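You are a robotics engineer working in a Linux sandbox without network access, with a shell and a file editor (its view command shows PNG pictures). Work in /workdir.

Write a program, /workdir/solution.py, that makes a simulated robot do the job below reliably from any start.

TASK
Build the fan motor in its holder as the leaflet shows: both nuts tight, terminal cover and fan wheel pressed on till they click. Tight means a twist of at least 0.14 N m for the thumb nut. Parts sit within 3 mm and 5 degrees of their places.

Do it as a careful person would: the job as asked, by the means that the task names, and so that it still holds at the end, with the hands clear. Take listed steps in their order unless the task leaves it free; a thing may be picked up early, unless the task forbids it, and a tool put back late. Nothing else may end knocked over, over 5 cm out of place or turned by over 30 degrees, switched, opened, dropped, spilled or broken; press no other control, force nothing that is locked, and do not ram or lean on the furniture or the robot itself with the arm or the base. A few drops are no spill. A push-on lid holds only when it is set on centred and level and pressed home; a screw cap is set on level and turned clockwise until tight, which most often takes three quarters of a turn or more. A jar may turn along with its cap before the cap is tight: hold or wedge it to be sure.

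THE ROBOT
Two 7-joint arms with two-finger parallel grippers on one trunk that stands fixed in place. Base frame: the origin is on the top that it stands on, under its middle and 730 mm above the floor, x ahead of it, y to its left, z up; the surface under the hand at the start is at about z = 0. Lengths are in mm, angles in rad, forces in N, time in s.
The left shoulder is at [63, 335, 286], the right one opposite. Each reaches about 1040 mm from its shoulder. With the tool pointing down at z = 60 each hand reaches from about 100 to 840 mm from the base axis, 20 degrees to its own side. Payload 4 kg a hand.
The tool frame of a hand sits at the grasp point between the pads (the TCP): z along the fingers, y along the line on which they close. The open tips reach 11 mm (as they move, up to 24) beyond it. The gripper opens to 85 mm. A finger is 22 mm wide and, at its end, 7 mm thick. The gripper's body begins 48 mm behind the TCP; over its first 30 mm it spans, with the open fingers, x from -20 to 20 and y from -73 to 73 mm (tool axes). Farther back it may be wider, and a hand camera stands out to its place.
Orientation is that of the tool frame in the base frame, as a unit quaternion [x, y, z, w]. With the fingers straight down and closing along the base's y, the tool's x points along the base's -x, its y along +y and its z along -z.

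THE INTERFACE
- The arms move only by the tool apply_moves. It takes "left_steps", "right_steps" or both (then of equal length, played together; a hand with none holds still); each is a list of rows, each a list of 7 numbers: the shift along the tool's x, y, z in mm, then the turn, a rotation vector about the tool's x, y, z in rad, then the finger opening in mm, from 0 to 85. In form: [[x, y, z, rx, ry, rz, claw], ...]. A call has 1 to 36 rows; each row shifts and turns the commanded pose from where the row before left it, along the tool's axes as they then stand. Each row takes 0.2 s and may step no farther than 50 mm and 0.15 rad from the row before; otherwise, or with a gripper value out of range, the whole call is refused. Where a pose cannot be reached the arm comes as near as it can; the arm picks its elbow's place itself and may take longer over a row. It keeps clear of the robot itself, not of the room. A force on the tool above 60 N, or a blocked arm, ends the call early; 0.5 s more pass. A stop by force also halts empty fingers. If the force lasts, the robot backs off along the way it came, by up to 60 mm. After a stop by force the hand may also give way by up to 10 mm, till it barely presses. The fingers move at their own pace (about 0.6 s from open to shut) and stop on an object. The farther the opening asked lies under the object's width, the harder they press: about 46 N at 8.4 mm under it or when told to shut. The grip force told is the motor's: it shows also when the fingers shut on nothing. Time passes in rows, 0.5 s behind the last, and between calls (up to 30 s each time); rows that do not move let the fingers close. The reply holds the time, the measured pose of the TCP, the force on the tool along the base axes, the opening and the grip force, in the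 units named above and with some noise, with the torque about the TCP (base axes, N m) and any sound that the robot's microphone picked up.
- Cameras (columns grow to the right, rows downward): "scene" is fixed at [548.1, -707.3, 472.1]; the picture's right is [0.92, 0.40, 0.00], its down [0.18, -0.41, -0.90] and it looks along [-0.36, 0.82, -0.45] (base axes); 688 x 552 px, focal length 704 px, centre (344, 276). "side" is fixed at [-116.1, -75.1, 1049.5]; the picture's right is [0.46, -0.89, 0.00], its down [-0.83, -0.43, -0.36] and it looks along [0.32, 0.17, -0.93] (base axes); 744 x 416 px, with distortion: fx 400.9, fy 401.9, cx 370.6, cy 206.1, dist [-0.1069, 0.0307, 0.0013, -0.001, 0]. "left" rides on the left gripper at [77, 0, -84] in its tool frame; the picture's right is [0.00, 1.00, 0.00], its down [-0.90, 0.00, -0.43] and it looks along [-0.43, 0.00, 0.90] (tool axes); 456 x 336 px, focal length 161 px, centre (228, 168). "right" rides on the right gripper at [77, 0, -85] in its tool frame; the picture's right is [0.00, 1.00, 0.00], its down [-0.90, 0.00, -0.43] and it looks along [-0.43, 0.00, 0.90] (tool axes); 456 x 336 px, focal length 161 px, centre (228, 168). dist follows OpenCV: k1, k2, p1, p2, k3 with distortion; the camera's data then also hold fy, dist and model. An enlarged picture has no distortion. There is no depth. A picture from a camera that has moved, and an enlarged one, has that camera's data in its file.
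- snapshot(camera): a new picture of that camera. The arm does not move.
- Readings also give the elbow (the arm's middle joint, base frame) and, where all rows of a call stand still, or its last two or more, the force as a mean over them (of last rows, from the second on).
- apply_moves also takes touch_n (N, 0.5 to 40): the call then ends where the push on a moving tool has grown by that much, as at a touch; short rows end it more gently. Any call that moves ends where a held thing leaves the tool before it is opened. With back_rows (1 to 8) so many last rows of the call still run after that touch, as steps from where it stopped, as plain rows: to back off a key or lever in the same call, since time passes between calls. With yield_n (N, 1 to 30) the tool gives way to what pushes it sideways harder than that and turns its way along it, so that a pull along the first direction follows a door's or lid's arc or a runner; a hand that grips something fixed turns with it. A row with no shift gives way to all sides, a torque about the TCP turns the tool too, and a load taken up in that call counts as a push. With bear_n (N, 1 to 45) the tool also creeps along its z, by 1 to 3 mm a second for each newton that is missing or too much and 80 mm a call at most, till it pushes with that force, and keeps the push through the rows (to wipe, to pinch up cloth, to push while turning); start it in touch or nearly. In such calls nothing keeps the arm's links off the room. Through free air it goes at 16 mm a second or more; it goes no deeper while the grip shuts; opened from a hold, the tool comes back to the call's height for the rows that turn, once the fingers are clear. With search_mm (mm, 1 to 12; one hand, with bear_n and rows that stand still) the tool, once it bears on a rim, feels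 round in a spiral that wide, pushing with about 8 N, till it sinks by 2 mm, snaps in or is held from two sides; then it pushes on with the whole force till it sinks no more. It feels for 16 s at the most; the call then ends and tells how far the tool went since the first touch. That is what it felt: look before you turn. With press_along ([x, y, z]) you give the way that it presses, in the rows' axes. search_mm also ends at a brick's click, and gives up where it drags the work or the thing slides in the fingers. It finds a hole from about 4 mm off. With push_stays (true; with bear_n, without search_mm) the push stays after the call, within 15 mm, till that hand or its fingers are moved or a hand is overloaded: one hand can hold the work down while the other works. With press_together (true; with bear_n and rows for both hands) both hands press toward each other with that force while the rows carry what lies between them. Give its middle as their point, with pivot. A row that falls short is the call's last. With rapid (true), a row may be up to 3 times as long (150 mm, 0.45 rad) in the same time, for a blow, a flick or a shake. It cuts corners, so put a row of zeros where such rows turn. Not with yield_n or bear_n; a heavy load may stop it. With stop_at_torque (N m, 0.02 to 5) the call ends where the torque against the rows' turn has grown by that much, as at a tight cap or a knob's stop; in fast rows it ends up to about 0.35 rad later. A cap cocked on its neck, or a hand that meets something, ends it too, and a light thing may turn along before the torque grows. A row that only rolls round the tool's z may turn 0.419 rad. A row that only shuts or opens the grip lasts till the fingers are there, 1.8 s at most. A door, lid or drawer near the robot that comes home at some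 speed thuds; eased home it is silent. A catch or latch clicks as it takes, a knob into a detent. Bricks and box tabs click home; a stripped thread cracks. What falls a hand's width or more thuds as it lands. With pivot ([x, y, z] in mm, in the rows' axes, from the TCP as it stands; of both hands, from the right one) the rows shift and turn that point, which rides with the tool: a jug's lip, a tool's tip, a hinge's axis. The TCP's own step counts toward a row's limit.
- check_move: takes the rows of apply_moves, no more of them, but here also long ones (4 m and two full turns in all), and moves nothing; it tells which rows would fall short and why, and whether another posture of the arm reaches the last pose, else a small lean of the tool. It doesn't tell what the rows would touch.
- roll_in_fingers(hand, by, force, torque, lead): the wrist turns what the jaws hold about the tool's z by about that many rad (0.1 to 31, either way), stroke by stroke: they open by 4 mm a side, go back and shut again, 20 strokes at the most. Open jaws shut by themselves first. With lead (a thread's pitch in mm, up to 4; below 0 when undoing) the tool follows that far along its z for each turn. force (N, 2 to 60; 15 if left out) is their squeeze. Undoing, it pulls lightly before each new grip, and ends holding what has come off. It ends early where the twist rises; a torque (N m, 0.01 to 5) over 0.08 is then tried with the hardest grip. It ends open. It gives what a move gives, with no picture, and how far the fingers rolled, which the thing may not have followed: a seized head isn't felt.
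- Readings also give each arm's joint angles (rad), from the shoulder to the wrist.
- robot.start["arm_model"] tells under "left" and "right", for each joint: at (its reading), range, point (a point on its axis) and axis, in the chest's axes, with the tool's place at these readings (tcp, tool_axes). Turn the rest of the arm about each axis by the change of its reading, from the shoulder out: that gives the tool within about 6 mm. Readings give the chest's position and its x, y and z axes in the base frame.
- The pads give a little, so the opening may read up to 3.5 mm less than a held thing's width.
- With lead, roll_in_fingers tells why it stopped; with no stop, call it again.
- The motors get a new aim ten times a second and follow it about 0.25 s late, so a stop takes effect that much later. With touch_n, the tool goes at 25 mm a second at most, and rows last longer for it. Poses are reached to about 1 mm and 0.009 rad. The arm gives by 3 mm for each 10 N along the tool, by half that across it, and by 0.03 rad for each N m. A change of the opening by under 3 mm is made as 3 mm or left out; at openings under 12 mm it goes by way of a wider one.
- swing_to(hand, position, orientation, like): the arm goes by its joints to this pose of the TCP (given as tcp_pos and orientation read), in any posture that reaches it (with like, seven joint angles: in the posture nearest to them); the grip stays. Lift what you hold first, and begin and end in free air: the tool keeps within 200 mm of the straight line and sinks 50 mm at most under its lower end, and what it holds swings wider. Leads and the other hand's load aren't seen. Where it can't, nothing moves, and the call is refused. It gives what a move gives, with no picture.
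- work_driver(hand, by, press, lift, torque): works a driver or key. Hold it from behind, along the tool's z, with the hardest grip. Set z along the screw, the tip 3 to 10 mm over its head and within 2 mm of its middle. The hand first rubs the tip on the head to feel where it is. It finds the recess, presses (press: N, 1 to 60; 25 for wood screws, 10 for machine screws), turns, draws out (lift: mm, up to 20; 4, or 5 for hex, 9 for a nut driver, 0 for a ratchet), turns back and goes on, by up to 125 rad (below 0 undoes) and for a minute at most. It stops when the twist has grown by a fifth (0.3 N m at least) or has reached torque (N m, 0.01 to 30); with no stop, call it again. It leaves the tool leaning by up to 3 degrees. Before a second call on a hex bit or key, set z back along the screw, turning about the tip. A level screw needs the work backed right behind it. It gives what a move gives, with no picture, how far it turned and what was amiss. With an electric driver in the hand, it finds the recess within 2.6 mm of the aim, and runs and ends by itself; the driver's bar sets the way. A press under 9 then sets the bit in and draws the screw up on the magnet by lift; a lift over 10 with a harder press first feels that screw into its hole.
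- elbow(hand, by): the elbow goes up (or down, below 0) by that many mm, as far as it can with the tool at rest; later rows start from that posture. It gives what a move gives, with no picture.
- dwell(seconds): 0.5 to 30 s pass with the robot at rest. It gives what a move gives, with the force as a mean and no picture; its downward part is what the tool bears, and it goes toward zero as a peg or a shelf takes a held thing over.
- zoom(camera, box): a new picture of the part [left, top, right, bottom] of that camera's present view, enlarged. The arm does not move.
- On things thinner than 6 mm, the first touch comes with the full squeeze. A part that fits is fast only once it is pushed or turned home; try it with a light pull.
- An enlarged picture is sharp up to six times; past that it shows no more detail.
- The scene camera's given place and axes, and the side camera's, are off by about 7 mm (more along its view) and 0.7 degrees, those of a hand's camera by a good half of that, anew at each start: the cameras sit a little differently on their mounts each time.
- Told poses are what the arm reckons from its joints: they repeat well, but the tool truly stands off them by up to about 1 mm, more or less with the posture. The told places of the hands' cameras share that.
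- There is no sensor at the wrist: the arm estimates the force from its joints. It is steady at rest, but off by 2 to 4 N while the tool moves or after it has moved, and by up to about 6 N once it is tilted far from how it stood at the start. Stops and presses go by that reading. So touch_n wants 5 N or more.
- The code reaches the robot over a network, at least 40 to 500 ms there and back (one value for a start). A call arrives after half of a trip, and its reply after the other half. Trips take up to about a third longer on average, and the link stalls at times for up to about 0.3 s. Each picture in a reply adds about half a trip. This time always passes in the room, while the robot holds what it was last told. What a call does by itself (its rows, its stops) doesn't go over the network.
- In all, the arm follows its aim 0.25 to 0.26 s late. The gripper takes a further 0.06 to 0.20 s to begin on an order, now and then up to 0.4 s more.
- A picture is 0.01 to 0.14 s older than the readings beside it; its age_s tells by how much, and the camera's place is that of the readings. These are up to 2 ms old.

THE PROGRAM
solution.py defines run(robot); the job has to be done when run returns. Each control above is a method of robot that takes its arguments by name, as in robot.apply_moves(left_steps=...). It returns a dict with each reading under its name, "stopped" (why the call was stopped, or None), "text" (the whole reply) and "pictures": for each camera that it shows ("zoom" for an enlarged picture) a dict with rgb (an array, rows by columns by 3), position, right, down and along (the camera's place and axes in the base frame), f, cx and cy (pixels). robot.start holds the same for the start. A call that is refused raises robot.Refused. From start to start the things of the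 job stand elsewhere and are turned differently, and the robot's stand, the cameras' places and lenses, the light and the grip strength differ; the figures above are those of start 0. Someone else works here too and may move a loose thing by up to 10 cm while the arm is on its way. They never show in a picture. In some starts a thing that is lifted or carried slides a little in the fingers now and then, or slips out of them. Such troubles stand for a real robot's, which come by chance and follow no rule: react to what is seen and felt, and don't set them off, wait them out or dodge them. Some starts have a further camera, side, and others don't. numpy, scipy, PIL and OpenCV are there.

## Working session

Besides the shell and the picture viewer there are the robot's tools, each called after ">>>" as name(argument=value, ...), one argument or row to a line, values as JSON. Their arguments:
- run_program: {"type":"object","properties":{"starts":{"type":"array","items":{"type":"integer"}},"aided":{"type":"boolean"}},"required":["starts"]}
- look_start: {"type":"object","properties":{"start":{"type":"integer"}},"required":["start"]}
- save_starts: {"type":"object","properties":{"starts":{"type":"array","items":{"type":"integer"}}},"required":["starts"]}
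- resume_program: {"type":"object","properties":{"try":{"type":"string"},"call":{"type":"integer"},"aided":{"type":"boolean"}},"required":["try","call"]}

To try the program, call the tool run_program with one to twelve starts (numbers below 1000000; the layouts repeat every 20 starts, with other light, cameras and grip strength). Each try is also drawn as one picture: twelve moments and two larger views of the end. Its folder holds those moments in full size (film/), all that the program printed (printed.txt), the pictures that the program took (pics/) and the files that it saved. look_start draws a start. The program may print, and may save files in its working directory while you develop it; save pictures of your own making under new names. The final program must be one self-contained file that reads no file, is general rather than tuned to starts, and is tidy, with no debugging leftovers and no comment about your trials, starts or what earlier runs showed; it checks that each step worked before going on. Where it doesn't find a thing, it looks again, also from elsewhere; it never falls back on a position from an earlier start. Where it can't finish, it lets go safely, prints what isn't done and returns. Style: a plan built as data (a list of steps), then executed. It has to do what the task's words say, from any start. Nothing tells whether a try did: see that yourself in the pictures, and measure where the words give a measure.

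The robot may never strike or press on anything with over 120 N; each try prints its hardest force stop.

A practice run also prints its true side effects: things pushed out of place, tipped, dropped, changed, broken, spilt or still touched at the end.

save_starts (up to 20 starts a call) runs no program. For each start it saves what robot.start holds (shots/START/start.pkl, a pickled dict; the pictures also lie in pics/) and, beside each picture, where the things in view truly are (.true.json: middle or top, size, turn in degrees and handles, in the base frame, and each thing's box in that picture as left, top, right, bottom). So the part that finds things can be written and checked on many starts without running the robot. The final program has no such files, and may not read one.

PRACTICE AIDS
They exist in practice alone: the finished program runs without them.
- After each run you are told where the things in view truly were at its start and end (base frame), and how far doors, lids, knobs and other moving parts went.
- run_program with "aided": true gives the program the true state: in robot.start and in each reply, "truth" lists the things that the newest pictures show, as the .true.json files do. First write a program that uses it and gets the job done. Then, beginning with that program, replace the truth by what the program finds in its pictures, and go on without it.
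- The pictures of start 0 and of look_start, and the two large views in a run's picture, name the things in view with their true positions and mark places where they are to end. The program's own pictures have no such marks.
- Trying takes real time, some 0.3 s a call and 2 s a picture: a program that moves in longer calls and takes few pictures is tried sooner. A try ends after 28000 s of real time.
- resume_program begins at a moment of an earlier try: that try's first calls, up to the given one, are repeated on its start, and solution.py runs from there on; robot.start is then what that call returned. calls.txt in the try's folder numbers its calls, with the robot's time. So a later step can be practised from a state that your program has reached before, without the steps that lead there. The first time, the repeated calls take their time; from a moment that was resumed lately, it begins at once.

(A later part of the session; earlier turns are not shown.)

```bash
cd /workdir; cat src/g_find.py
```

```text
# ---------------------------------------------------------------- finding things on the table

@dataclass
class Mark:
    """The patch by which a part is first spotted, its colours, the least turn after which the part
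    looks the same (0 if it is round), and the colours of the rest of it."""
    radius: float
    at: tuple
    colours: tuple
    period: float = 0.0
    elsewhere: tuple = ()


GREY = (PLAIN, DARK)
MARKS = {
    "bracket": Mark(75, (0, 15, 14), GREY, 2 * np.pi),
    "bush": Mark(8, (0, 0, 8), (DARK,)),
    "spacer": Mark(7, (0, 0, 11), (BLUE,)),
    "collar": Mark(7.5, (0, 0, 6), (ORANGE,)),
    "nut": Mark(10.6, (0, 0, 14), (GOLD,)),
    "cover": Mark(9, (0, 0, 9), (RED,), np.pi),
    "bridge": Mark(8, (0, 0, 10), (GOLD,), np.pi, GREY),
    "strap": Mark(22, (0, 0, 7), (GOLD,), np.pi),
    "stator": Mark(15, (0, TERMINAL, 18), (RED,), 2 * np.pi, GREY),
    "rotor": Mark(15, (0, 0, 27), GREY),
    "fan": Mark(55, (0, 0, 28), GREY, 2 * np.pi / 5),
}
STATIONS = (((140, 215, 0.0), (420, 215, 0.2)), ((280, 40, 0.9), (330, 330, -1.2)), ((330, 120, -2.4), (200, 90, 0.0)))


def spots(view, mark, height):
    """Places at that height where the view shows a patch like the mark, with mat near by."""
    cell = mark.radius / 4
    colours = view.on_table(view.colours, cell, height)
    patch, seen = np.isin(colours, (*mark.colours, GLARE)), colours != UNSEEN

    def share(mask, blur):
        return np.divide(*(cv2.GaussianBlur(layer.astype(np.float32), (0, 0), blur) + floor
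                           for layer, floor in ((mask, 0), (seen, 0.05))))

    response = (share(patch, 2.4) - share(patch, 5.6)) * seen * (share(colours == MAT, 5.6) > 0.1)
    peaks = (response > 0.25) & (response == cv2.dilate(response, np.ones((7, 7))))
    cells = np.argwhere(peaks)[np.argsort(-response[peaks])[:10]]
    return [np.array([*(index * cell + np.array(TABLE)[:, 0]), height]) for index in cells]


def likeness(view, kind, fit, others=(), on_mat=True):
    """From 0 to 1: how well edges, colours and the mat round it bear out that the part is at the fitted pose."""
    shape, mark = SHAPES[kind], MARKS[kind]
    colours, inside, blocked = view.silhouette(shape, fit.pose, others)
    right = np.isin(colours, (*mark.colours, *mark.elsewhere, GLARE))[inside & ~blocked]
    score = fit.support * right.sum() / (len(right) + 2)
    if on_mat:
        away = ndimage.distance_transform_edt(~view.silhouette(shape, fit.pose, others, swept=True)[1])
        around = (colours == MAT)[(away > 2) & (away < 6) & ~blocked]
        score *= 0.3 + 0.7 * around.sum() / (len(around) + 2)
    return score * view.covers(view.project(moved(fit.pose, shape.balls[:, :3]))).mean()


def period(kind, pose):
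    """The least turn about the vertical after which a part in this pose looks the same; 0 for any turn."""
    return MARKS[kind].period if abs(pose[2, 2]) > 0.99 else 2 * np.pi


def sightings(view, kind, others=(), rest=UPRIGHT):
    """Likenesses and poses of what may be such a part, resting on the table in the given way."""
    shape, mark = SHAPES[kind], MARKS[kind]
    edges, patch = shape.edges(5000 * rest[2, :3]), moved(rest, mark.at)
    bounds = np.linalg.norm(shape.corners - mark.at, axis=1).max() + 15
    step = max(mark.radius / 12, 0.8)
    yaws = np.arange(0, period(kind, rest) + 1e-6, 3 / shape.radius)
    offsets = np.array([shift(x * step, y * step) for x in range(-3, 4) for y in range(-3, 4)])
    found = []
    for spot in spots(view, mark, patch[2]):
        near = view.crop(spot + list(itertools.product((-bounds, bounds), (-bounds, bounds), (-spot[2], shape.height))))
        poses = np.array([standing(*spot[:2], yaw) @ shift(*-patch[:2]) @ rest for yaw in yaws])
        blur = max(1.2, step * view.scale(spot) / 2)
        pose = search_edges(near, edges, (offsets[:, None] @ poses).reshape(-1, 4, 4), blur)
        fit = refit([near], shape, pose, (3, 3, 0, 0, 0, 0.1 * (len(yaws) > 1)), others, (3 * blur, 3, 2, 1.5, 1.5))
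        found.append((likeness(near, kind, fit, others), fit.pose))
    return found


def in_shadow(points, eye, balls):
    """Which of the points lie behind the balls as seen from the eye."""
    rays, centres = unit(points - eye), balls[:, :3] - eye
    spans = np.linalg.norm(centres, axis=1)
    widths = np.sqrt(np.maximum(1 - ((balls[:, 3] + 10) / spans) ** 2, 0))
    return np.any([rays @ centre > width for centre, width in zip(unit(centres), widths)], 0)


class Scout(Bench):
    """Finds the bracket, the parts and whatever else stands on the table."""

    def __init__(self, robot, kinds):
        super().__init__(robot)
        self.kinds = Counter(kinds)
        self.views = []
        self.rounds = 0
        self.mistaken = []

    @property
    def missing(self):
        return self.kinds - Counter(thing.kind for thing in self.fitted + self.loose)

    def look_round(self):
        """Takes overviews with both hands from the next set of stations."""
        stations = STATIONS[self.rounds % len(STATIONS)]
        self.rounds += 1
        for hand, (x, y, yaw) in itertools.product(self.hands, stations):
            tool = pointing_down(yaw * hand.sign)
            tool = shift(*((x, y * hand.sign, 450) - moved(tool, CAMERA_MOUNT[:3, 3]))) @ tool
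            joints = self.posture(hand, tool, 85)
            if joints is not None:
                self.travel(hand, tool, joints)
                hand.go(claw=85, rest=3)
                other = self.other(hand)
                body = [MAST_BALLS, hand.arm.column, *hand.arm.links(hand.joints)[1:], other.arm.balls(tuple(other.joints))]
                self.views.append((hand, hand.overview(), np.vstack(body)))

    def find_bracket(self, step):
        self.motor = None
        self.look_round()
        score, pose = max((found for _, view, _ in self.views for found in sightings(view, "bracket")),
                          key=lambda found: found[0], default=(0, None))
        if score < 0.35:
            raise Trouble("the bracket is not in sight")
        self.motor = pose
        for hand in reversed(self.hands):
            self.calibrate(hand)

    def views_from(self, hand, tools, points, margin):
        """Enlarged pictures of the points, from those of the tool poses that the hand can take."""
        views = []
        for tool in tools:
            joints = self.posture(hand, tool, hand.opening)
            if joints is not None:
                with contextlib.suppress(NoWay):
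                    self.travel(hand, tool, joints)
                    hand.go(rest=2)
                    views.append(hand.look(points, margin))
        return views

    def calibrate(self, hand):
        """Finds how the camera sits on the hand, from views of the bracket all round."""
        shape = SHAPES["bracket"]
        tools = [self.motor @ turn(z=yaw) @ shift(back, 0, height) @ pointing_down(0) for yaw, back, height in (
            (np.pi, 77, 150), (np.pi, 0, 165), (0, 77, 150), (0, 0, 165), (-np.pi / 2, 0, 165))]
        views = self.views_from(hand, tools, moved(self.motor, shape.corners[::2] + (0, 0, PLATE)), 15)
        if len(views) < 3:
            raise Trouble(f"the {hand.side} hand cannot get round the bracket")
        nearby = [shift(x, y) @ self.motor for x in range(-20, 21, 2) for y in range(-20, 21, 2)]
        motor = np.mean([search_edges(view, view.edges(shape, self.motor), nearby, 3.0) for view in views], 0)

        def sight(view):
            return view, shape, (), lambda values: inverse(view.camera @ twist(values[:6])) @ motor @ twist(values[6:])

        fit = fit_edges([sight(view) for view in views], (5, 5, 5, 0.01, 0.01, 0.01, 3, 3, 0, 0, 0, 0.02),
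                        (20, 14, 10, 8, 5, 3, 2, 2, 1.5, 1.5))
        if fit.support < 0.4:
            raise Trouble("the bracket does not show clearly")
        hand.lens = hand.lens @ twist(fit.values[:6])
        self.motor = motor @ twist(fit.values[6:])

    def find_parts(self, step=None):
        """Finds the parts that are still to be fitted, looking from further stations while one is missing."""
        if not self.views:
            self.rounds = 0
            self.look_round()
        while True:
            self.loose = []
            self.take_stock(slice(1))
            self.take_stock(slice(1, None))
            if not self.missing or self.rounds >= len(STATIONS):
                break
            self.look_round()
        self.take_stock(slice(None), least=0.35)
        self.map_clutter()
        self.views = []

    def take_stock(self, ways, least=0.5):
        """Adds the likeliest sightings of missing parts, for a slice of the ways in which they may rest."""
        found = []
        for hand, view, _ in self.views:
            view.camera = view.tool @ CAMERA_MOUNT @ hand.lens
            found += [(score, Thing(kind, pose), view) for kind in self.missing for rest in rests(kind)[ways]
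                      for score, pose in sightings(view, kind, self.solids(), rest) if score > 0.3]

        def merit(score, thing, view):
            echo = max((s for s, t, v in found if v is not view and thing.is_near(t, 6)), default=0)
            doubt = sum(thing.is_near(t, 10) for t in self.mistaken)
            return score + 0.3 * echo - 0.3 * doubt - max(0, distance(thing.pose, self.motor) - 400) / 400

        for value, thing in sorted(((merit(*entry), entry[1]) for entry in found), key=lambda entry: -entry[0]):
            balls = np.vstack([placed(thing.pose, thing.shape.balls), (*thing.middle, 8)])
            if value > least and self.missing[thing.kind] and self.things_gap(balls) > -4:
                self.loose.append(thing)

    def inspect(self, thing):
        """Looks at a part closely from several sides, to tell how it lies."""
        def stations(hand):
            for lean in (0, 0.5, -0.5):
                tools = [shift(*thing.middle) @ pointing_down(yaw, lean) @ shift(25, 0, -115) for yaw in range(6)]
                tools = [tool for tool in tools if self.posture(hand, tool, 60) is not None]
                if tools:
                    return tools[::1 + len(tools) // 5]
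            return []

        hand = max(self.hands, key=lambda hand: len(stations(hand)))
        hand.go(claw=60, rest=1)
        views, others = self.views_from(hand, stations(hand), thing.corners, 25), self.solids(thing)
        best, evidence = None, 0
        for rest in rests(thing.kind):
            found = [entry for view in views for entry in sightings(view, thing.kind, others, rest)]
            spin = 0.1 * bool(period(thing.kind, rest))
            for _, pose in sorted(found, key=lambda entry: -entry[0])[:3]:
                fit = refit(views, thing.shape, pose, (1, 1, 0.7, 0.03, 0.03, spin), others)
                score = np.mean([likeness(view, thing.kind, fit, others) for view in views])
                if fit.count * (score - 0.33) > evidence:
                    best, evidence = fit.pose, fit.count * (score - 0.33)
                    if rest is UPRIGHT:
                        best = refit(views, thing.shape, pose, (1, 1, 0, 0, 0, spin), others).pose
        if best is None:
            self.mistaken.append(thing)
            raise Trouble(f"the {thing.kind} is not where it was seen")
        thing.pose = best

    def map_clutter(self):
        """Takes all that hides the mat, and is no known part or flat tape, for an obstacle.

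        Small obstacles are taken to be low, and large ones to rise steeply away from the robot.
        """
        layers = [view.on_table(view.colours, CELL) for _, view, _ in self.views]
        mat = np.any([colours == MAT for colours in layers], 0)
        points = np.pad(np.argwhere(~mat) * CELL + np.array(TABLE)[:, 0], ((0, 0), (0, 1)))
        covered, light = np.zeros((2, *mat.shape), bool)
        for (_, view, body), colours in zip(self.views, layers):
            clear = view.unhidden(points, self.solids()) & ~in_shadow(points, view.camera[:3, 3], body)
            red = view.on_table(view.rgb[..., 0].copy(), CELL, outside=0)
            covered[~mat] |= clear
            light[~mat] |= clear & (red[~mat] > 1.3 * np.median(red[colours == MAT]))
        for (shape, pose), height in itertools.product(self.solids(), (5, 25)):
            covered[~mat] &= shape.distance(moved(inverse(pose), points + (0, 0, height))) > 6
        covered &= ~light | ndimage.binary_opening(covered, np.ones((8, 8)))
        covered = ndimage.binary_opening(covered, np.ones((2, 2)))
        depth = ndimage.distance_transform_edt(~mat) * CELL
        rows = np.arange(len(mat))[:, None]
        run = (rows - np.maximum.accumulate(rows * mat)) * CELL
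        large = ndimage.binary_propagation(covered & (depth > 50), mask=covered)
        heights = covered * (20 + np.where(large, 1.5 * run, np.minimum(depth, 40)))
        self.clutter = np.dstack([cv2.distanceTransform((heights <= level).astype(np.uint8), cv2.DIST_L2, 5).clip(0, 99) * CELL
                                  for level in (0, *LEVELS[:-1])])
```

```bash
cd /workdir; cat src/h_work.py
```

```text
# ---------------------------------------------------------------- taking parts up and setting them down

SIDES = (0.0, np.pi)
ENDS = (np.pi / 2, -np.pi / 2)
ROUND = tuple(np.arange(24) * np.pi / 12)
SLIGHT_LEANS = (0.0, 0.2, -0.2)
ALL_LEANS = SLIGHT_LEANS + (0.4, -0.4, 0.55, -0.55, 0.7, 0.85)
TIPPING_LEANS = ALL_LEANS + (-0.7, -0.79, -0.87, 0.79)
HOVER = 85.0


@dataclass
class Grip:
    """A way to hold a part that lies as `rest`: its width there, how high the finger tips end, and the tool's yaws."""
    width: float
    tips: float
    yaws: tuple = ROUND
    squeeze: float = 6.0
    at: tuple = (0.0, 0.0)
    cost: float = 0.0
    slack: float = 11.0
    rest: np.ndarray = field(default_factory=lambda: UPRIGHT)

    @property
    def opening(self):
        return min(self.width + self.slack, 85.0)

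    def tool(self, yaw, pitch):
        """The tool's pose in the part's frame."""
        aside = np.clip(-16 * np.sin(pitch), -6, 6)
        height = self.tips + (11 - abs(aside)) * abs(np.sin(pitch))
        tips = inverse(self.rest) @ shift(*self.at, height) @ pointing_down(yaw, pitch)
        return tips @ shift(-aside, 0, -tip_reach(self.width))


BAR_GRIPS = [Grip(22, 2, SIDES), Grip(76, 2, ENDS, cost=1.0)] + [Grip(22, 2, SIDES, at=(x, 0), cost=0.8) for x in (-20, 20)]
GRIPS = {
    "bush": [Grip(16, 4, squeeze=5)],
    "spacer": [Grip(12.3, 5)],
    "collar": [Grip(15, 2)],
    "nut": [Grip(21.5, 12)],
    "cover": [Grip(12.6, 4.5, SIDES), Grip(20.6, 4.5, ENDS, cost=0.5)],
    "bridge": BAR_GRIPS,
    "strap": BAR_GRIPS,
    "stator": [Grip(72, 2, ENDS, 9, (0, 9))],
    "rotor": [Grip(15, 32.8), Grip(6, 46, cost=0.5)],
    "fan": [Grip(22, 35)],
}


def grips_on(thing):
    """The grips that suit the way in which the thing lies."""
    ways = [(UPRIGHT, None)] + [(rest @ turn(z=spin), width) for rest, width in FALLS[thing.kind] for spin in SIDES]
    rest, width = max(ways, key=lambda way: way[0][2, :3] @ thing.pose[2, :3])
    grips = [Grip(width, 2, SIDES, 5, rest=rest)] if width else GRIPS[thing.kind]
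    if abs(rest[2, 2]) < 0.01:
        grips.append(Grip(thing.shape.height, 2, ENDS, 5, moved(rest, thing.shape.middle)[:2], 1.0, rest=rest))
    return grips + [replace(grip, slack=4.5, cost=grip.cost + 3) for grip in grips]


def off_table(tool, opening):
    """The tool pose, raised if need be so that the fingers clear the table."""
    fingers = placed(tool, finger_balls(opening))
    return shift(z=max(0, 1 - (fingers[:, 2] - fingers[:, 3]).min())) @ tool


@dataclass
class Grasp:
    """A hand, its pose on a thing, and where the thing is to go, with the postures above either place."""
    hand: Hand
    thing: Thing
    grip: Grip
    tool: np.ndarray
    posture: np.ndarray
    goal: np.ndarray
    goal_posture: np.ndarray
    cost: float


class Carrier(Scout):
    """Picks parts up, and sets them down on the table."""

    def __init__(self, robot, kinds):
        super().__init__(robot, kinds)
        self.tried = []

    def best_grasp(self, thing, goals, leans, rise):
        """The easiest grasp that suits both the thing's place and one of the poses that goals(tool) gives."""
        options = []
        for hand, grip, pitch in itertools.product(self.hands, grips_on(thing), leans):
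            for yaw in grip.yaws:
                tool = grip.tool(yaw, pitch)
                wrist = moved(thing.pose @ tool, (0, 0, -WRIST_BEHIND_TCP))
                if hand.arm.in_reach(wrist):
                    stretch = abs(np.linalg.norm(wrist - hand.arm.shoulder) - 450) / 300
                    crossing = max(0, -hand.sign * wrist[1]) / 500
                    fingers = placed(thing.pose @ tool, finger_balls(grip.opening))
                    cramp = max(0, 10 - self.room_gap(fingers, thing)) / 10
                    repeats = sum(other is hand and np.linalg.norm(earlier - wrist) < 40
                                  and axis @ (thing.pose @ tool)[:3, 0] > 0.7 for other, earlier, axis in self.tried)
                    cost = 3 * abs(pitch) + grip.cost + stretch ** 2 + crossing + cramp + 0.7 * repeats
                    options.append((cost, hand, grip, tool))
        best = None
        for cost, hand, grip, tool in sorted(options, key=lambda option: option[0]):
            if best and cost > best.cost:
                break
            posture = self.posture_above(hand, thing.pose @ tool, grip.opening, HOVER)
            if posture is None:
                continue
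            cost += 0.03 * abs(posture[6] - hand.joints[6]) + 0.2 * max(0, abs(posture[6]) - 2.4)
            for goal in goals(tool):
                if best and cost > best.cost:
                    break
                if (goal @ tool)[2, 2] > -0.55:
                    continue
                there = self.posture_above(hand, off_table(goal @ tool, grip.width), grip.opening, rise)
                if there is not None:
                    total = cost + 0.03 * abs(there[6] - posture[6]) + 0.5 * max(0, abs(there[6]) - 2.2)
                    if best is None or total < best.cost:
                        best = Grasp(hand, thing, grip, tool, posture, goal, there, total)
        return best

    def neighbours(self, thing):
        return [(shape, pose) for shape, pose in self.solids(thing) if distance(pose, thing.pose) < 160]

    def pick(self, grasp):
        hand, thing, grip, shape = grasp.hand, grasp.thing, grasp.grip, grasp.thing.shape
        spin = 0.05 * bool(period(thing.kind, thing.pose))
        tool = thing.pose @ grasp.tool
        self.tried.append((hand, moved(tool, (0, 0, -WRIST_BEHIND_TCP)), tool[:3, 0]))
        hand.go(claw=grip.opening, rest=1)
        self.travel(hand, shift(z=HOVER) @ tool, grasp.posture)
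        hand.go(rest=2)
        view, others = hand.look(thing.corners, 12), self.neighbours(thing)
        nearby = [shift(x, y) @ thing.pose for x in range(-7, 8) for y in range(-7, 8)]
        pose = search_edges(view, view.edges(shape, thing.pose, others), nearby, 2.0)
        fit = refit([view], shape, pose, (2, 2, 0, 0, 0, spin), others)
        if fit.support < 0.7 and likeness(view, thing.kind, fit, others, on_mat=thing.corners[:, 2].min() < 3) < 0.45:
            self.mistaken.append(thing)
            raise Trouble(f"the {thing.kind} is not where it was seen")
        thing.pose = fit.pose
        tool = thing.pose @ grasp.tool
        hand.glide(shift(z=HOVER - 15) @ tool, shift(z=np.ptp(thing.corners[:, 2]) + 6 - grip.tips) @ tool)
        hand.go(tool, step=4, rest=1, touch_n=10)
        if distance(hand.tool, tool) > 3.5:
            raise Trouble(f"the fingers do not get down beside the {thing.kind}")
        hand.go(claw=grip.width - grip.squeeze, rest=3)
        if not hand.grips or abs(hand.opening - grip.width + 1.5) > 4:
            raise Trouble(f"the fingers missed the {thing.kind}")
        view = hand.look(thing.corners)
        centred = view.tool @ inverse(grasp.tool)
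        centred[2, 3] = thing.pose[2, 3]
        fit = refit([view], GRIPPED_SHAPES[thing.kind], centred, (1, 1, 0, 0, 0, spin / 2), others)
        if fit.support < 0.3:
            raise Trouble(f"the {thing.kind} does not sit well in the fingers")
        hand.holding = Thing(thing.kind, inverse(view.tool) @ fit.pose)
        self.loose.remove(thing)
        hand.glide(shift(z=12) @ hand.aim, step=4)
        hand.glide(shift(z=HOVER - 12) @ hand.aim, step=25)

    def watch_held(self, hand, view):
        """Checks that the part is still in the fingers, and finds how it sits there."""
        part = hand.holding
        if not hand.grips:
            raise Trouble(f"the {part.kind} has slipped out")
        shape, pose = GRIPPED_SHAPES[part.kind], view.tool @ part.pose
        pads = view.tool @ shift(z=tip_reach(hand.opening) - 5)
        slides = [pads @ shift(x, 0, z) @ turn(y=pitch) @ inverse(pads) @ pose
                  for x in range(-5, 6) for z in range(-3, 9) for pitch in np.linspace(-0.2, 0.2, 11)]
        slid = search_edges(view, view.edges(shape, pose), slides, 2.0)
        fit = refit([view], shape, pose, (1, 0.5, 0.3, 0.003, 0.01, 0.01), axes=view.tool)
        other = refit([view], shape, slid, (1, 0.5, 1, 0.003, 0.03, 0.01), axes=view.tool)
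        fit = other if other.support > fit.support + 0.12 else fit
        if fit.support < 0.3:
            raise Trouble(f"the {part.kind} has shifted in the fingers")
        part.pose = inverse(view.tool) @ fit.pose

    def free_places(self, shape, rests, count=4):
        """Poses on the table, within easy reach, at which the shape rests so and has room round it for the fingers."""
        radius = shape.radius + 30
        spots = [(x, y) for x in range(180, 441, 20) for y in range(-300, 301, 20) if abs(y - self.motor[1, 3]) < 300]
        spots.sort(key=lambda spot: np.hypot(spot[0] - 300, spot[1] / 2))
        places = []
        for spot in spots:
            if len(places) < count and all(np.hypot(*np.subtract(spot, place)) > 70 for place in places):
                if self.room_gap(np.array([(*spot, 10, radius)])) > 0:
                    places.append(spot)
        return [standing(*spot, yaw) @ shift(*-moved(rest, shape.middle)[:2]) @ rest
                for rest in rests for spot in places for yaw in ROUND[::3]]

    def set_down(self, hand, goal, posture):
        part = hand.holding
        tool = off_table(goal @ inverse(part.pose), hand.opening)
        self.travel(hand, shift(z=HOVER) @ tool, posture)
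        hand.glide(shift(z=12) @ tool, step=20)
        hand.go(shift(z=-6) @ tool, step=1, touch_n=7)
        hand.go(claw=hand.opening + 11, rest=2)
        hand.holding = None
        self.loose.append(Thing(part.kind, goal))
        hand.glide(shift(z=HOVER) @ hand.aim, step=15)

    def rearrange(self, thing):
        """Stands a part upright at a handy place. Failing that, lays it so that this can be done next."""
        def grasp_to(start, goals):
            leans = ALL_LEANS if start.pose[2, 2] > 0.8 else TIPPING_LEANS
            return self.best_grasp(start, lambda tool: goals, leans, HOVER)

        upright = self.free_places(thing.shape, [UPRIGHT])
        grasp = grasp_to(thing, upright)
        if grasp is None and thing.pose[2, 2] < 0.8:
            on_side = [rest for rest in rests(thing.kind) if abs(rest[2, 2]) < 0.01]
            places = [place for place in self.free_places(thing.shape, on_side, 2)
                      if grasp_to(Thing(thing.kind, place), upright)]
            grasp = (grasp_to(thing, places + [place @ turn(z=np.pi) for place in places])
                     or grasp_to(thing, self.free_places(thing.shape, [grips_on(thing)[0].rest])))
        if grasp is None:
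            beside = [other for other in self.loose if other is not thing and other.pose[2, 2] > 0.8
                      and other.shape.distance(moved(inverse(other.pose), thing.middle)) < thing.shape.radius + 35]
            grasp = next(filter(None, (grasp_to(other, self.free_places(other.shape, [UPRIGHT])) for other in beside)), None)
        if grasp is None:
            raise Trouble(f"the {thing.kind} is out of reach")
        self.pick(grasp)
        self.set_down(grasp.hand, grasp.goal, grasp.goal_posture)

    def let_go(self):
        """Frees both hands and lifts them clear. A part that is being carried goes back on the table."""
        for hand in self.hands:
            if hand.holding and hand.grips:
                hand.rise(self.top + 12 - (hand.aim @ hand.holding.pose)[2, 3] + hand.aim[2, 3])
                for goal in self.free_places(hand.holding.shape, rests(hand.holding.kind)):
                    tool = off_table(goal @ inverse(hand.holding.pose), hand.opening)
                    posture = self.posture_above(hand, tool, min(hand.opening + 11, 85), HOVER)
                    if posture is not None:
                        self.set_down(hand, goal, posture)
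                        break
                else:
                    raise Trouble(f"there is no room to set the {hand.holding.kind} down")
            hand.holding = None
            if hand.grips:
                hand.go(claw=hand.opening + 9, rest=2)
            hand.rise(self.top + 50)
```

```bash
cd /workdir; cat src/b_shapes.py src/c_vision.py
```

```text
# ---------------------------------------------------------------- shapes of the parts

def outline(half, corner, spacing):
    """Points along a rounded rectangle about the origin, with their outward normals."""
    points, normals = [], []
    core = np.array(half) - corner
    for k, signs in enumerate(((1, 1), (-1, 1), (-1, -1), (1, -1))):
        centre = core * signs
        count = int(np.ceil(corner * np.pi / 2 / spacing)) if corner > 0.9 else 0
        for angle in (k + (np.arange(count) + 0.5) / max(count, 1)) * np.pi / 2:
            normals.append((np.cos(angle), np.sin(angle)))
            points.append(centre + corner * np.array(normals[-1]))
        normal = np.array([-np.sin(k * np.pi / 2), np.cos(k * np.pi / 2)])
        length = 2 * core[k % 2]
        count = int(round(length / spacing))
        for along in (np.arange(count) + 0.5) * length / max(count, 1):
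            normals.append(normal)
            points.append(centre + corner * normal + along * np.array([-normal[1], normal[0]]))
    return np.array(points), np.array(normals)


@dataclass
class Prism:
    """An upright prism over a rounded rectangle. `shows` names its edges that are looked for."""
    half: tuple
    z: tuple
    corner: float = 0.0
    at: tuple = (0.0, 0.0)
    holes: tuple = ()
    shows: str = "top bottom sides holes"

    def distance(self, points, holes=False):
        x = np.abs(points[..., 0] - self.at[0]) - self.half[0] + self.corner
        y = np.abs(points[..., 1] - self.at[1]) - self.half[1] + self.corner
        flat = np.hypot(np.maximum(x, 0), np.maximum(y, 0)) + np.minimum(np.maximum(x, y), 0) - self.corner
        for hx, hy, radius in self.holes if holes else ():
            flat = np.maximum(flat, radius - np.hypot(points[..., 0] - hx, points[..., 1] - hy))
        z = np.maximum(self.z[0] - points[..., 2], points[..., 2] - self.z[1])
        return np.hypot(np.maximum(flat, 0), np.maximum(z, 0)) + np.minimum(np.maximum(flat, z), 0)

    def hides(self, points, eye):
        """Which of the points lie behind this prism as seen from the eye."""
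        rays = eye - points
        rays[np.abs(rays) < 1e-9] = 1e-9
        low = (np.r_[np.subtract(self.at, self.half), self.z[0]] - points) / rays
        high = (np.r_[np.add(self.at, self.half), self.z[1]] - points) / rays
        enter = np.maximum(np.minimum(low, high).max(1), 0)
        leave = np.minimum(np.maximum(low, high).min(1), 1)
        hidden = enter < leave
        if hidden.any() and (self.corner or self.holes):
            along = np.linspace(enter[hidden], leave[hidden], 10).T[:, :, None]
            probes = points[hidden, None] + along * rays[hidden, None]
            hidden[hidden] = (self.distance(probes, holes=True) < 1e-6).any(1)
        return hidden

    def rims(self, spacing):
        """Level edges, each as points, directions, and the way out of the material."""
        loops = []
        points, normals = outline(self.half, self.corner, spacing)
        for name, z, up in (("bottom", self.z[0], 0.3), ("top", self.z[1], 1.0)):
            if name in self.shows:
                loops.append((points + self.at, normals, z, up))
        for x, y, radius in self.holes if "holes" in self.shows else ():
            points, normals = outline((radius, radius), radius, min(spacing, radius / 2.5))
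            loops.append((points + (x, y), -normals, self.z[1], 1.0))
        return [np.column_stack([p, np.full(len(p), z), -n[:, 1], n[:, 0], 0 * n[:, 0], n, np.full(len(p), up)])
                for p, n, z, up in loops]

    def flanks(self, eye, spacing):
        """Upright edges: sharp corners, and where a round corner turns away from the eye."""
        if "sides" not in self.shows:
            return []
        heights = np.arange(self.z[0] + spacing, self.z[1] - spacing / 2, 1.5 * spacing)
        lines = []
        for signs in itertools.product((1, -1), repeat=2):
            centre = self.at + (np.array(self.half) - self.corner) * signs
            normals = [unit(np.array(signs, float))]
            if self.corner:
                towards = eye[:2] - centre
                span = np.linalg.norm(towards)
                opening = np.arccos(self.corner / max(span, self.corner))
                angles = np.arctan2(towards[1], towards[0]) + np.array([opening, -opening])
                normals = [n for n in np.column_stack([np.cos(angles), np.sin(angles)])
                           if (n * signs >= 0).all() and span > 2 * self.corner + 15]
            lines += [[(*(centre + self.corner * n), z, 0, 0, 1, *n, 0) for z in heights] for n in normals]
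        return [np.array(line) for line in lines if line]


def disc(radius, low, high, bore=0.0, at=(0.0, 0.0), shows="top bottom sides holes"):
    return Prism((radius, radius), (low, high), radius, at, ((*at, bore),) if bore else (), shows)


def bevelled(radius, low, high, bore=0.0, at=(0.0, 0.0), bevel=0.5, foot=True, mouth=0.6):
    """A ring or pin with bevelled top edges."""
    return [disc(radius, low + (bevel if foot else 0), high - bevel, bore, at),
            disc(radius - bevel, high - bevel, high, bore and bore + mouth, at, "top holes")]


@dataclass
class Shape:
    """Prisms, further edges (`curves`), and further room that it takes up (`swept`)."""
    prisms: list
    spacing: float = 1.2
    curves: list = field(default_factory=list)
    swept: list = field(default_factory=list)

    def __post_init__(self):
        self.rims = self.curves + [rim for prism in self.prisms for rim in prism.rims(self.spacing)]
        self.height = max(prism.z[1] for prism in self.prisms)
        extent = np.vstack([np.add(prism.at, np.outer((1, -1), prism.half)) for prism in self.prisms]
                           + [curve[:, :2] for curve in self.curves])
        low, high = extent.min(0), extent.max(0)
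        self.corners = np.array(list(itertools.product(*zip(low, high), (0.0, self.height))))
        self.middle = self.corners.mean(0)
        self.radius = np.linalg.norm(self.corners[0] - self.middle)
        hull = np.vstack([rim[::4, :3] for rim in self.rims] + [(*self.middle[:2], 0)])
        self.balls = np.column_stack([hull, np.ones(len(hull))])

    def edges(self, eye):
        """The edge points that the shape itself does not hide from the eye."""
        edges = np.vstack(self.rims + [line for prism in self.prisms for line in prism.flanks(eye, self.spacing)])
        return edges[~self.hides(edges[:, :3] + 0.25 * edges[:, 6:], eye)]

    def distance(self, points):
        return np.min([prism.distance(points, holes=True) for prism in self.prisms + self.swept], 0)

    def hides(self, points, eye, swept=False):
        return np.any([prism.hides(points, eye) for prism in self.prisms + self.swept * swept], 0)


def hollow(half, corner, z, x=0.0):
    """The rim of an opening in a part's underside."""
    points, normals = outline(half, corner, 1.2)
    ones = np.ones((len(points), 1))
    return np.hstack([points + (x, 0), z * ones, normals[:, ::-1] * (-1, 1), 0 * ones, -normals, -ones])


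def fan_blades():
    """The rims of the five pitched blades: straight flanks and an oval tip."""
    angles = np.linspace(-1.95, 1.95, 31)
    tip = np.column_stack([44 + 18 * np.cos(angles), 21.7 * np.sin(angles)])
    flank = np.linspace((13, -6.9), tip[0], 10, endpoint=False)
    rim = np.column_stack([np.vstack([flank, tip, flank[::-1] * (1, -1)]), np.zeros(51)])
    along = unit(np.gradient(rim, axis=0))
    blades = [shift(z=28.4) @ turn(z=k * 2 * np.pi / 5) @ turn(x=0.29) for k in range(5)]
    return [np.column_stack([moved(blade, rim), along @ blade[:3, :3].T, 0 * rim + (0, 0, 1)]) for blade in blades]


PLATE = 14.0
STUD = 28.0
STUD_TOP = 91.7
STUD_HOLES = ((-STUD, 0, 2.75), (STUD, 0, 2.75))
BAR_HOLES = [hollow((3, 3), 3, 0.2, x) for x in (-STUD, 0, STUD)]
TERMINAL = 46.0

SHAPES = {
    "bracket": Shape(
        [Prism((58, 55), (6, PLATE), 3, (0, 15), tuple((x, y, 2.6) for x in (-48, 48) for y in (-28, 58)), "top holes"),
         Prism((9.9, 6), (PLATE, 39.6), 0, (0, TERMINAL))]
        + [prism for x in (-STUD, STUD) for prism in (disc(2.5, PLATE, 90.5, at=(x, 0), shows="sides"),
                                                      disc(1.5, 90.5, STUD_TOP, at=(x, 0), shows="top"))], 2.5,
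        swept=[Prism((75, 72), (0, 13.5), 0, (0, 15))]),
    "bush": Shape([disc(8, 0.4, 11.6, 2.8)]),
    "spacer": Shape(bevelled(6.15, 0, 19, 2.8), 1.0),
    "collar": Shape(bevelled(7.5, 0, 8, 3.3)),
    "nut": Shape([disc(7, 0.3, 8), disc(10.6, 8.5, 19.7, 3.0)], curves=[hollow((3, 3), 3, 0.3)]),
    "cover": Shape([Prism((10.25, 6.25), (0, 13.8))], curves=[hollow((8.2, 4.2), 0, 0)]),
    "bridge": Shape([Prism((38, 11), (0.2, 8), 8), disc(8, 8.3, 10.6, 3.2)]
                    + [disc(6, 8.3, 13.7, 2.75, (x, 0)) for x in (-STUD, STUD)], 1.5, BAR_HOLES),
    "strap": Shape([Prism((38, 11), (0.2, 8), 8, holes=STUD_HOLES), disc(8, 8.3, 10.6, 3.2)], 1.5, BAR_HOLES),
    "stator": Shape(
        [Prism((36, 25), (0, 14), 6, holes=STUD_HOLES + ((0, 0, 15.6),)),
         Prism((16, 14), (0, 22), 4, (0, TERMINAL), shows=""), Prism((8, 4), (22, 29.2), 0, (0, TERMINAL))]
        + [prism for sign in (-1, 1) for prism in (Prism((5.2, 15.4), (0, 13.7), 0, (sign * 24.6, 40.4)),
                                                   Prism((1, 16), (0, 25), 0, (sign * 18, 47), shows="top"))], 2.0),
    "rotor": Shape([disc(2.9, 0.5, 13, shows="bottom sides"), disc(5.5, 13.2, 16, shows="bottom"), disc(15, 16.5, 30.5),
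                    disc(7.4, 31, 39.8), disc(2.9, 40, 75, shows="bottom sides"), disc(2, 75, 76, shows="top")]),
    "fan": Shape([disc(11, 0, 28, shows=""), disc(11, 28.4, 47)], 2.0, fan_blades(),
                 [disc(radius, low, high, at=moved(turn(z=k * 2 * np.pi / 5), (out, 0, 0))[:2]) for k in range(5)
                  for radius, low, high, out in ((12, 24, 32.4, 21), (21, 21, 35, 42))]),
}
GRIPPED_SHAPES = dict(SHAPES, bush=Shape([disc(7.2, 0.4, 11.6, 2.5)]))


def tipped(degrees, height, over, spin=0.0):
    """The pose of a part tipped about y, with the point of its axis at `over` that high over the origin."""
    return shift(z=height) @ turn(y=np.radians(degrees)) @ turn(z=spin) @ shift(z=-over)


UPRIGHT = np.eye(4)
# The ways in which a part may lie after a fall, each with its width along y (None if it is held as when upright).
FALLS = {
    "bush": [(tipped(90, 8, 7), 16)],
    "spacer": [(tipped(90, 6.15, 11), 12.3)],
    "collar": [(tipped(90, 7.5, 4), 15)],
    "nut": [(tipped(90, 10.6, 14), 21.5), (tipped(66, 11.9, 14), 21.5), (tipped(180, 6, 14), 21.5)],
    "cover": [(tipped(90, 6.25, 8, np.pi / 2), 20.6), (tipped(90, 10.25, 8), 12.6), (tipped(180, 7, 7, np.pi / 2), 20.6)],
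    "bridge": [(tipped(90, 11, 4, np.pi / 2), 76), (tipped(180, 10, 4, np.pi / 2), 76)],
    "strap": [(tipped(90, 11, 4, np.pi / 2), 76), (tipped(180, 7, 4, np.pi / 2), 76)],
    "stator": [],
    "rotor": [(tipped(90, 15, 25), 30), (tipped(105, 16, 25), 30)],
    "fan": [(tipped(30, 5.5, 0, -0.6), None)],
}


def rests(kind):
    return [UPRIGHT] + [pose for pose, _ in FALLS[kind]]


def finger_shape(opening):
    """What the fingers hide, in the tool frame."""
    face, tip = opening / 2, tip_reach(opening)
    return Shape([Prism(half, z, at=(0, sign * y), shows="") for sign in (1, -1) for half, z, y in (
        ((12, 5), (tip - 12, tip + 1), face + 5.1), ((12.5, 8), (tip - 38, tip - 12), face + 8.1),
        ((21, 20), (-75, tip - 38), max(face - 25, 8) + 21))])
# ---------------------------------------------------------------- fitting shapes to pictures

MAT, PLAIN, DARK, BLUE, GOLD, ORANGE, RED, GLARE, UNSEEN = range(9)
TABLE = ((-100, 760), (-700, 820))


def mat_tone(picture):
    """The log colour of the green mat, which serves as the camera's white balance."""
    red, green, blue = picture["rgb"].astype(float).transpose(2, 0, 1)
    return np.log(np.median(picture["rgb"][(green > 1.08 * red) & (green > 1.03 * blue)], 0) + 16)


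class View:
    """A picture, the pose of its camera, its colours and its edges. `blinds` are shapes that block the sight."""

    def __init__(self, picture, camera, mat, blinds=()):
        self.rgb = picture["rgb"]
        self.focal = picture["f"]
        self.centre = np.array([picture["cx"], picture["cy"]]) - 0.5
        self.size = np.array(self.rgb.shape[1::-1])
        self.camera = camera
        self.mat = mat
        self.blinds = list(blinds)
        self._slopes = {}

    def crop(self, points, margin=12):
        pixels = self.project(points)
        low = np.clip(pixels.min(0) - margin, 0, self.size - 8).astype(int)
        high = np.clip(pixels.max(0) + margin, low + 8, self.size).astype(int)
        cx, cy = self.centre + 0.5 - low
        picture = dict(rgb=self.rgb[low[1]:high[1], low[0]:high[0]], f=self.focal, cx=cx, cy=cy)
        return View(picture, self.camera, self.mat, self.blinds)

    def tone(self, blur):
        """The log colour, with the mat's as zero."""
        return cv2.GaussianBlur(np.log(self.rgb + np.float32(16)) - self.mat.astype(np.float32), (0, 0), blur)

    def colours(self):
        red, green, blue = cv2.split(self.tone(0.7))
        vividness, hue = cv2.cartToPolar(red - green - 0.2, blue - green - 0.11, angleInDegrees=True)
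        colours = np.where(green < -0.3, DARK, PLAIN).astype(np.uint8)
        for colour, low, high in ((RED, 0, 30), (BLUE, 90, 165), (GOLD, 240, 298), (ORANGE, 298, 333), (RED, 333, 361)):
            colours[(vividness > 0.22) & (hue >= low) & (hue < high)] = colour
        colours[(np.hypot(red - green, blue - green) < 0.11) & (green > -0.8)] = MAT
        colours[(colours <= PLAIN) & (self.rgb[..., :2].min(-1) > 235)] = GLARE
        return colours

    def on_table(self, layer, cell, height=0.0, outside=UNSEEN):
        """A layer of the picture, laid out on a level grid over the table: rows along x, columns along y."""
        grid = np.array([[0, cell, TABLE[0][0]], [cell, 0, TABLE[1][0]], [0, 0, height], [0, 0, 1]])
        lens = np.array([[self.focal, 0, self.centre[0]], [0, self.focal, self.centre[1]], [0, 0, 1]])
        size = [len(np.arange(*span, cell)) for span in TABLE[::-1]]
        return cv2.warpPerspective(layer, lens @ inverse(self.camera)[:3] @ grid, size, borderValue=outside,
                                   flags=cv2.INTER_NEAREST | cv2.WARP_INVERSE_MAP)

    def silhouette(self, shape, pose, others=(), swept=False):
        """Colours on a grid round the shape, where the shape shows in it, and where other things do."""
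        corners = self.project(moved(pose, shape.middle + 1.25 * (shape.corners - shape.middle)))
        low, high = np.maximum(corners.min(0) - 6, 0), np.minimum(corners.max(0) + 6, self.size - 1)
        stride = int(max(high - low) / 60) + 1
        pixels = np.mgrid[int(low[0]):int(max(high[0], low[0] + 1)):stride,
                          int(low[1]):int(max(high[1], low[1] + 1)):stride].T.clip(0, self.size - 1)
        rays = np.dstack([(pixels - self.centre) / self.focal, np.ones(pixels.shape[:2])]).reshape(-1, 3)
        middle = moved(inverse(self.camera) @ pose, shape.middle)[2]
        to_shape = inverse(pose) @ self.camera
        inside = shape.hides(moved(to_shape, rays * (middle + 2 * shape.radius)), to_shape[:3, 3], swept)
        blocked = ~self.unhidden(moved(self.camera, rays * middle), others)
        return self.colours[pixels[..., 1], pixels[..., 0]], *(mask.reshape(pixels.shape[:2]) for mask in (inside, blocked))

    def pixels(self, local):
        """Where points given in the camera's frame show."""
        return local[..., :2] / np.maximum(local[..., 2:], 1.0) * self.focal + self.centre

    def project(self, points):
        return self.pixels(moved(inverse(self.camera), points))

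    def covers(self, pixels, margin=3):
        return np.all((pixels > margin) & (pixels < self.size - 1 - margin), -1)

    def scale(self, point):
        """Pixels per mm at that point."""
        return self.focal / max(moved(inverse(self.camera), point)[2], 1.0)

    def slopes(self, blur):
        if blur not in self._slopes:
            soft = self.tone(blur)
            self._slopes[blur] = [cv2.Sobel(soft, cv2.CV_32F, 1 - k, k) * (0.31 * np.hypot(blur, 0.8)) for k in (0, 1)]
        return self._slopes[blur]

    def contrast(self, pixels, normals, blur):
        """The step in log colour across the normals, for pixels of shape (rows, columns, 2)."""
        pixels = pixels.astype(np.float32)
        dx, dy = (cv2.remap(slope, pixels, None, cv2.INTER_LINEAR) for slope in self.slopes(blur))
        return np.sqrt(((dx * normals[..., :1] + dy * normals[..., 1:]) ** 2).mean(-1))

    def unhidden(self, points, others=()):
        free = self.covers(self.project(points))
        for shape, pose in [*self.blinds, *others]:
            back = inverse(pose)
            free[free] = ~shape.hides(moved(back, points[free]), moved(back, self.camera[:3, 3]), swept=True)
        return free

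    def edges(self, shape, pose, others=()):
        """The shape's edge points that can be seen, with their directions, in the shape's frame."""
        edges = shape.edges(moved(inverse(pose), self.camera[:3, 3]))
        return edges[self.unhidden(moved(pose, edges[:, :3] + 0.25 * edges[:, 6:]), others), :6]

    def trace(self, edges, to_camera):
        """Pixels of edge points, and the normals of the edges there."""
        pixels = self.pixels(moved(to_camera, edges[:, :3]))
        along = unit(self.pixels(moved(to_camera, edges[:, :3] + 0.2 * edges[:, 3:6])) - pixels)
        return pixels, along[:, ::-1] * (-1, 1)

    def nearest_edges(self, pixels, normals, reach):
        """For each pixel, how far along its normal the likeliest edge lies, and that edge's contrast."""
        steps = np.linspace(-1.6, 1.6, 33) * reach
        blur = 0.7 if reach < 5 else 1.2
        profile = self.contrast(pixels[:, None] + steps[:, None] * normals[:, None], normals[:, None], blur)
        before, here, after = profile[:, :-2], profile[:, 1:-1], profile[:, 2:]
        merit = (here >= before) * (here > after) * np.sqrt(here) * np.exp(-0.5 * (steps[1:-1] / (0.7 * reach)) ** 2)
        best = (np.arange(len(pixels)), merit.argmax(1))
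        bend = np.minimum(before[best] - 2 * here[best] + after[best], -1e-9)
        fine = np.clip(0.5 * (before[best] - after[best]) / bend, -0.5, 0.5) * (steps[1] - steps[0])
        return steps[1:-1][best[1]] + fine, here[best] * (merit[best] > 0)


@dataclass
class Fit:
    values: np.ndarray
    support: float
    count: int
    spread: np.ndarray
    pose: np.ndarray = None


def fit_edges(sights, sigmas, reaches):
    """Adjusts unknowns, each zero give or take its sigma, till the edges of shapes lie on those of pictures.

    A sight is (view, shape, others, to_camera), where to_camera(unknowns) gives the shape's pose in the
    camera's frame and `others` are (shape, pose) pairs that may hide it.
    """
    sigmas = np.asarray(sigmas, float)
    values = np.zeros(len(sigmas))
    free = np.flatnonzero(sigmas > 0)
    support, spread, edges = np.zeros(0), sigmas.copy(), []
    for round_, reach in enumerate(reaches):
        if round_ % 3 == 0:
            edges = [view.edges(shape, view.camera @ to_camera(values), others)
                     for view, shape, others, to_camera in sights]
        slopes, offsets, contrasts = [], [], []
        for (view, _, _, to_camera), points in zip(sights, edges):
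            if len(points) == 0:
                continue
            pixels, normals = view.trace(points, to_camera(values))
            nudged = [view.pixels(moved(to_camera(values + 1e-3 * sigmas * (np.arange(len(values)) == k)),
                                        points[:, :3])) for k in free]
            slopes.append(np.stack([((other - pixels) * normals).sum(1) * 1e3 for other in nudged], 1))
            offset, contrast = view.nearest_edges(pixels, normals, reach)
            offsets.append(offset)
            contrasts.append(contrast)
        if not slopes:
            break
        slope, offset, contrast = np.vstack(slopes), np.concatenate(offsets), np.concatenate(contrasts)
        clear = np.clip((contrast - 0.025) / 0.08, 0, 1)
        step = np.zeros(len(free))
        for _ in range(4):
            weight = clear / (1 + ((offset - slope @ step) / (0.4 * reach)) ** 2) ** 2 / 1.5 ** 2
            normal = slope.T @ (slope * weight[:, None]) + np.eye(len(free))
            step = np.linalg.solve(normal, slope.T @ (weight * offset) - values[free] / sigmas[free])
        values[free] += step * sigmas[free]
        spread[free] = np.sqrt(np.diag(np.linalg.inv(normal))) * sigmas[free]
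        support = clear * (np.abs(offset - slope @ step) < 1.3)
    return Fit(values, float(support.mean()) if len(support) else 0.0, len(support), spread)


def refit(views, shape, pose, sigmas, others=(), reaches=(8, 5, 3, 2, 1.5, 1.5), axes=np.eye(4)):
    """Fits a shape's shift along the axes and its turn about them, through its own middle."""
    pivot = axes.copy()
    pivot[:3, 3] = moved(pose, shape.middle)
    local = inverse(pivot) @ pose

    def sight(view):
        return view, shape, others, lambda values: inverse(view.camera) @ pivot @ twist(values) @ local

    fit = fit_edges([sight(view) for view in views], sigmas, reaches)
    fit.pose = pivot @ twist(fit.values) @ local
    return fit


def search_edges(view, edges, poses, blur):
    """Of the poses, the one that lays the edge points best on edges of the picture."""
    if len(edges) == 0:
        return poses[0]
    edges, merits = edges[::len(edges) // 150 + 1], []
    both = np.vstack([edges[:, :3], edges[:, :3] + 0.2 * edges[:, 3:6]])
    for first in range(0, len(poses), 300):
        to_camera = inverse(view.camera) @ np.array(poses[first:first + 300])
        pixels, ahead = np.split(view.pixels(both @ to_camera[:, :3, :3].swapaxes(1, 2) + to_camera[:, None, :3, 3]), 2, 1)
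        contrast = view.contrast(pixels, unit(ahead - pixels)[..., ::-1] * (-1, 1), blur)
        merits.append((contrast / (contrast + 0.15)).sum(1))
    return poses[np.concatenate(merits).argmax()]
```

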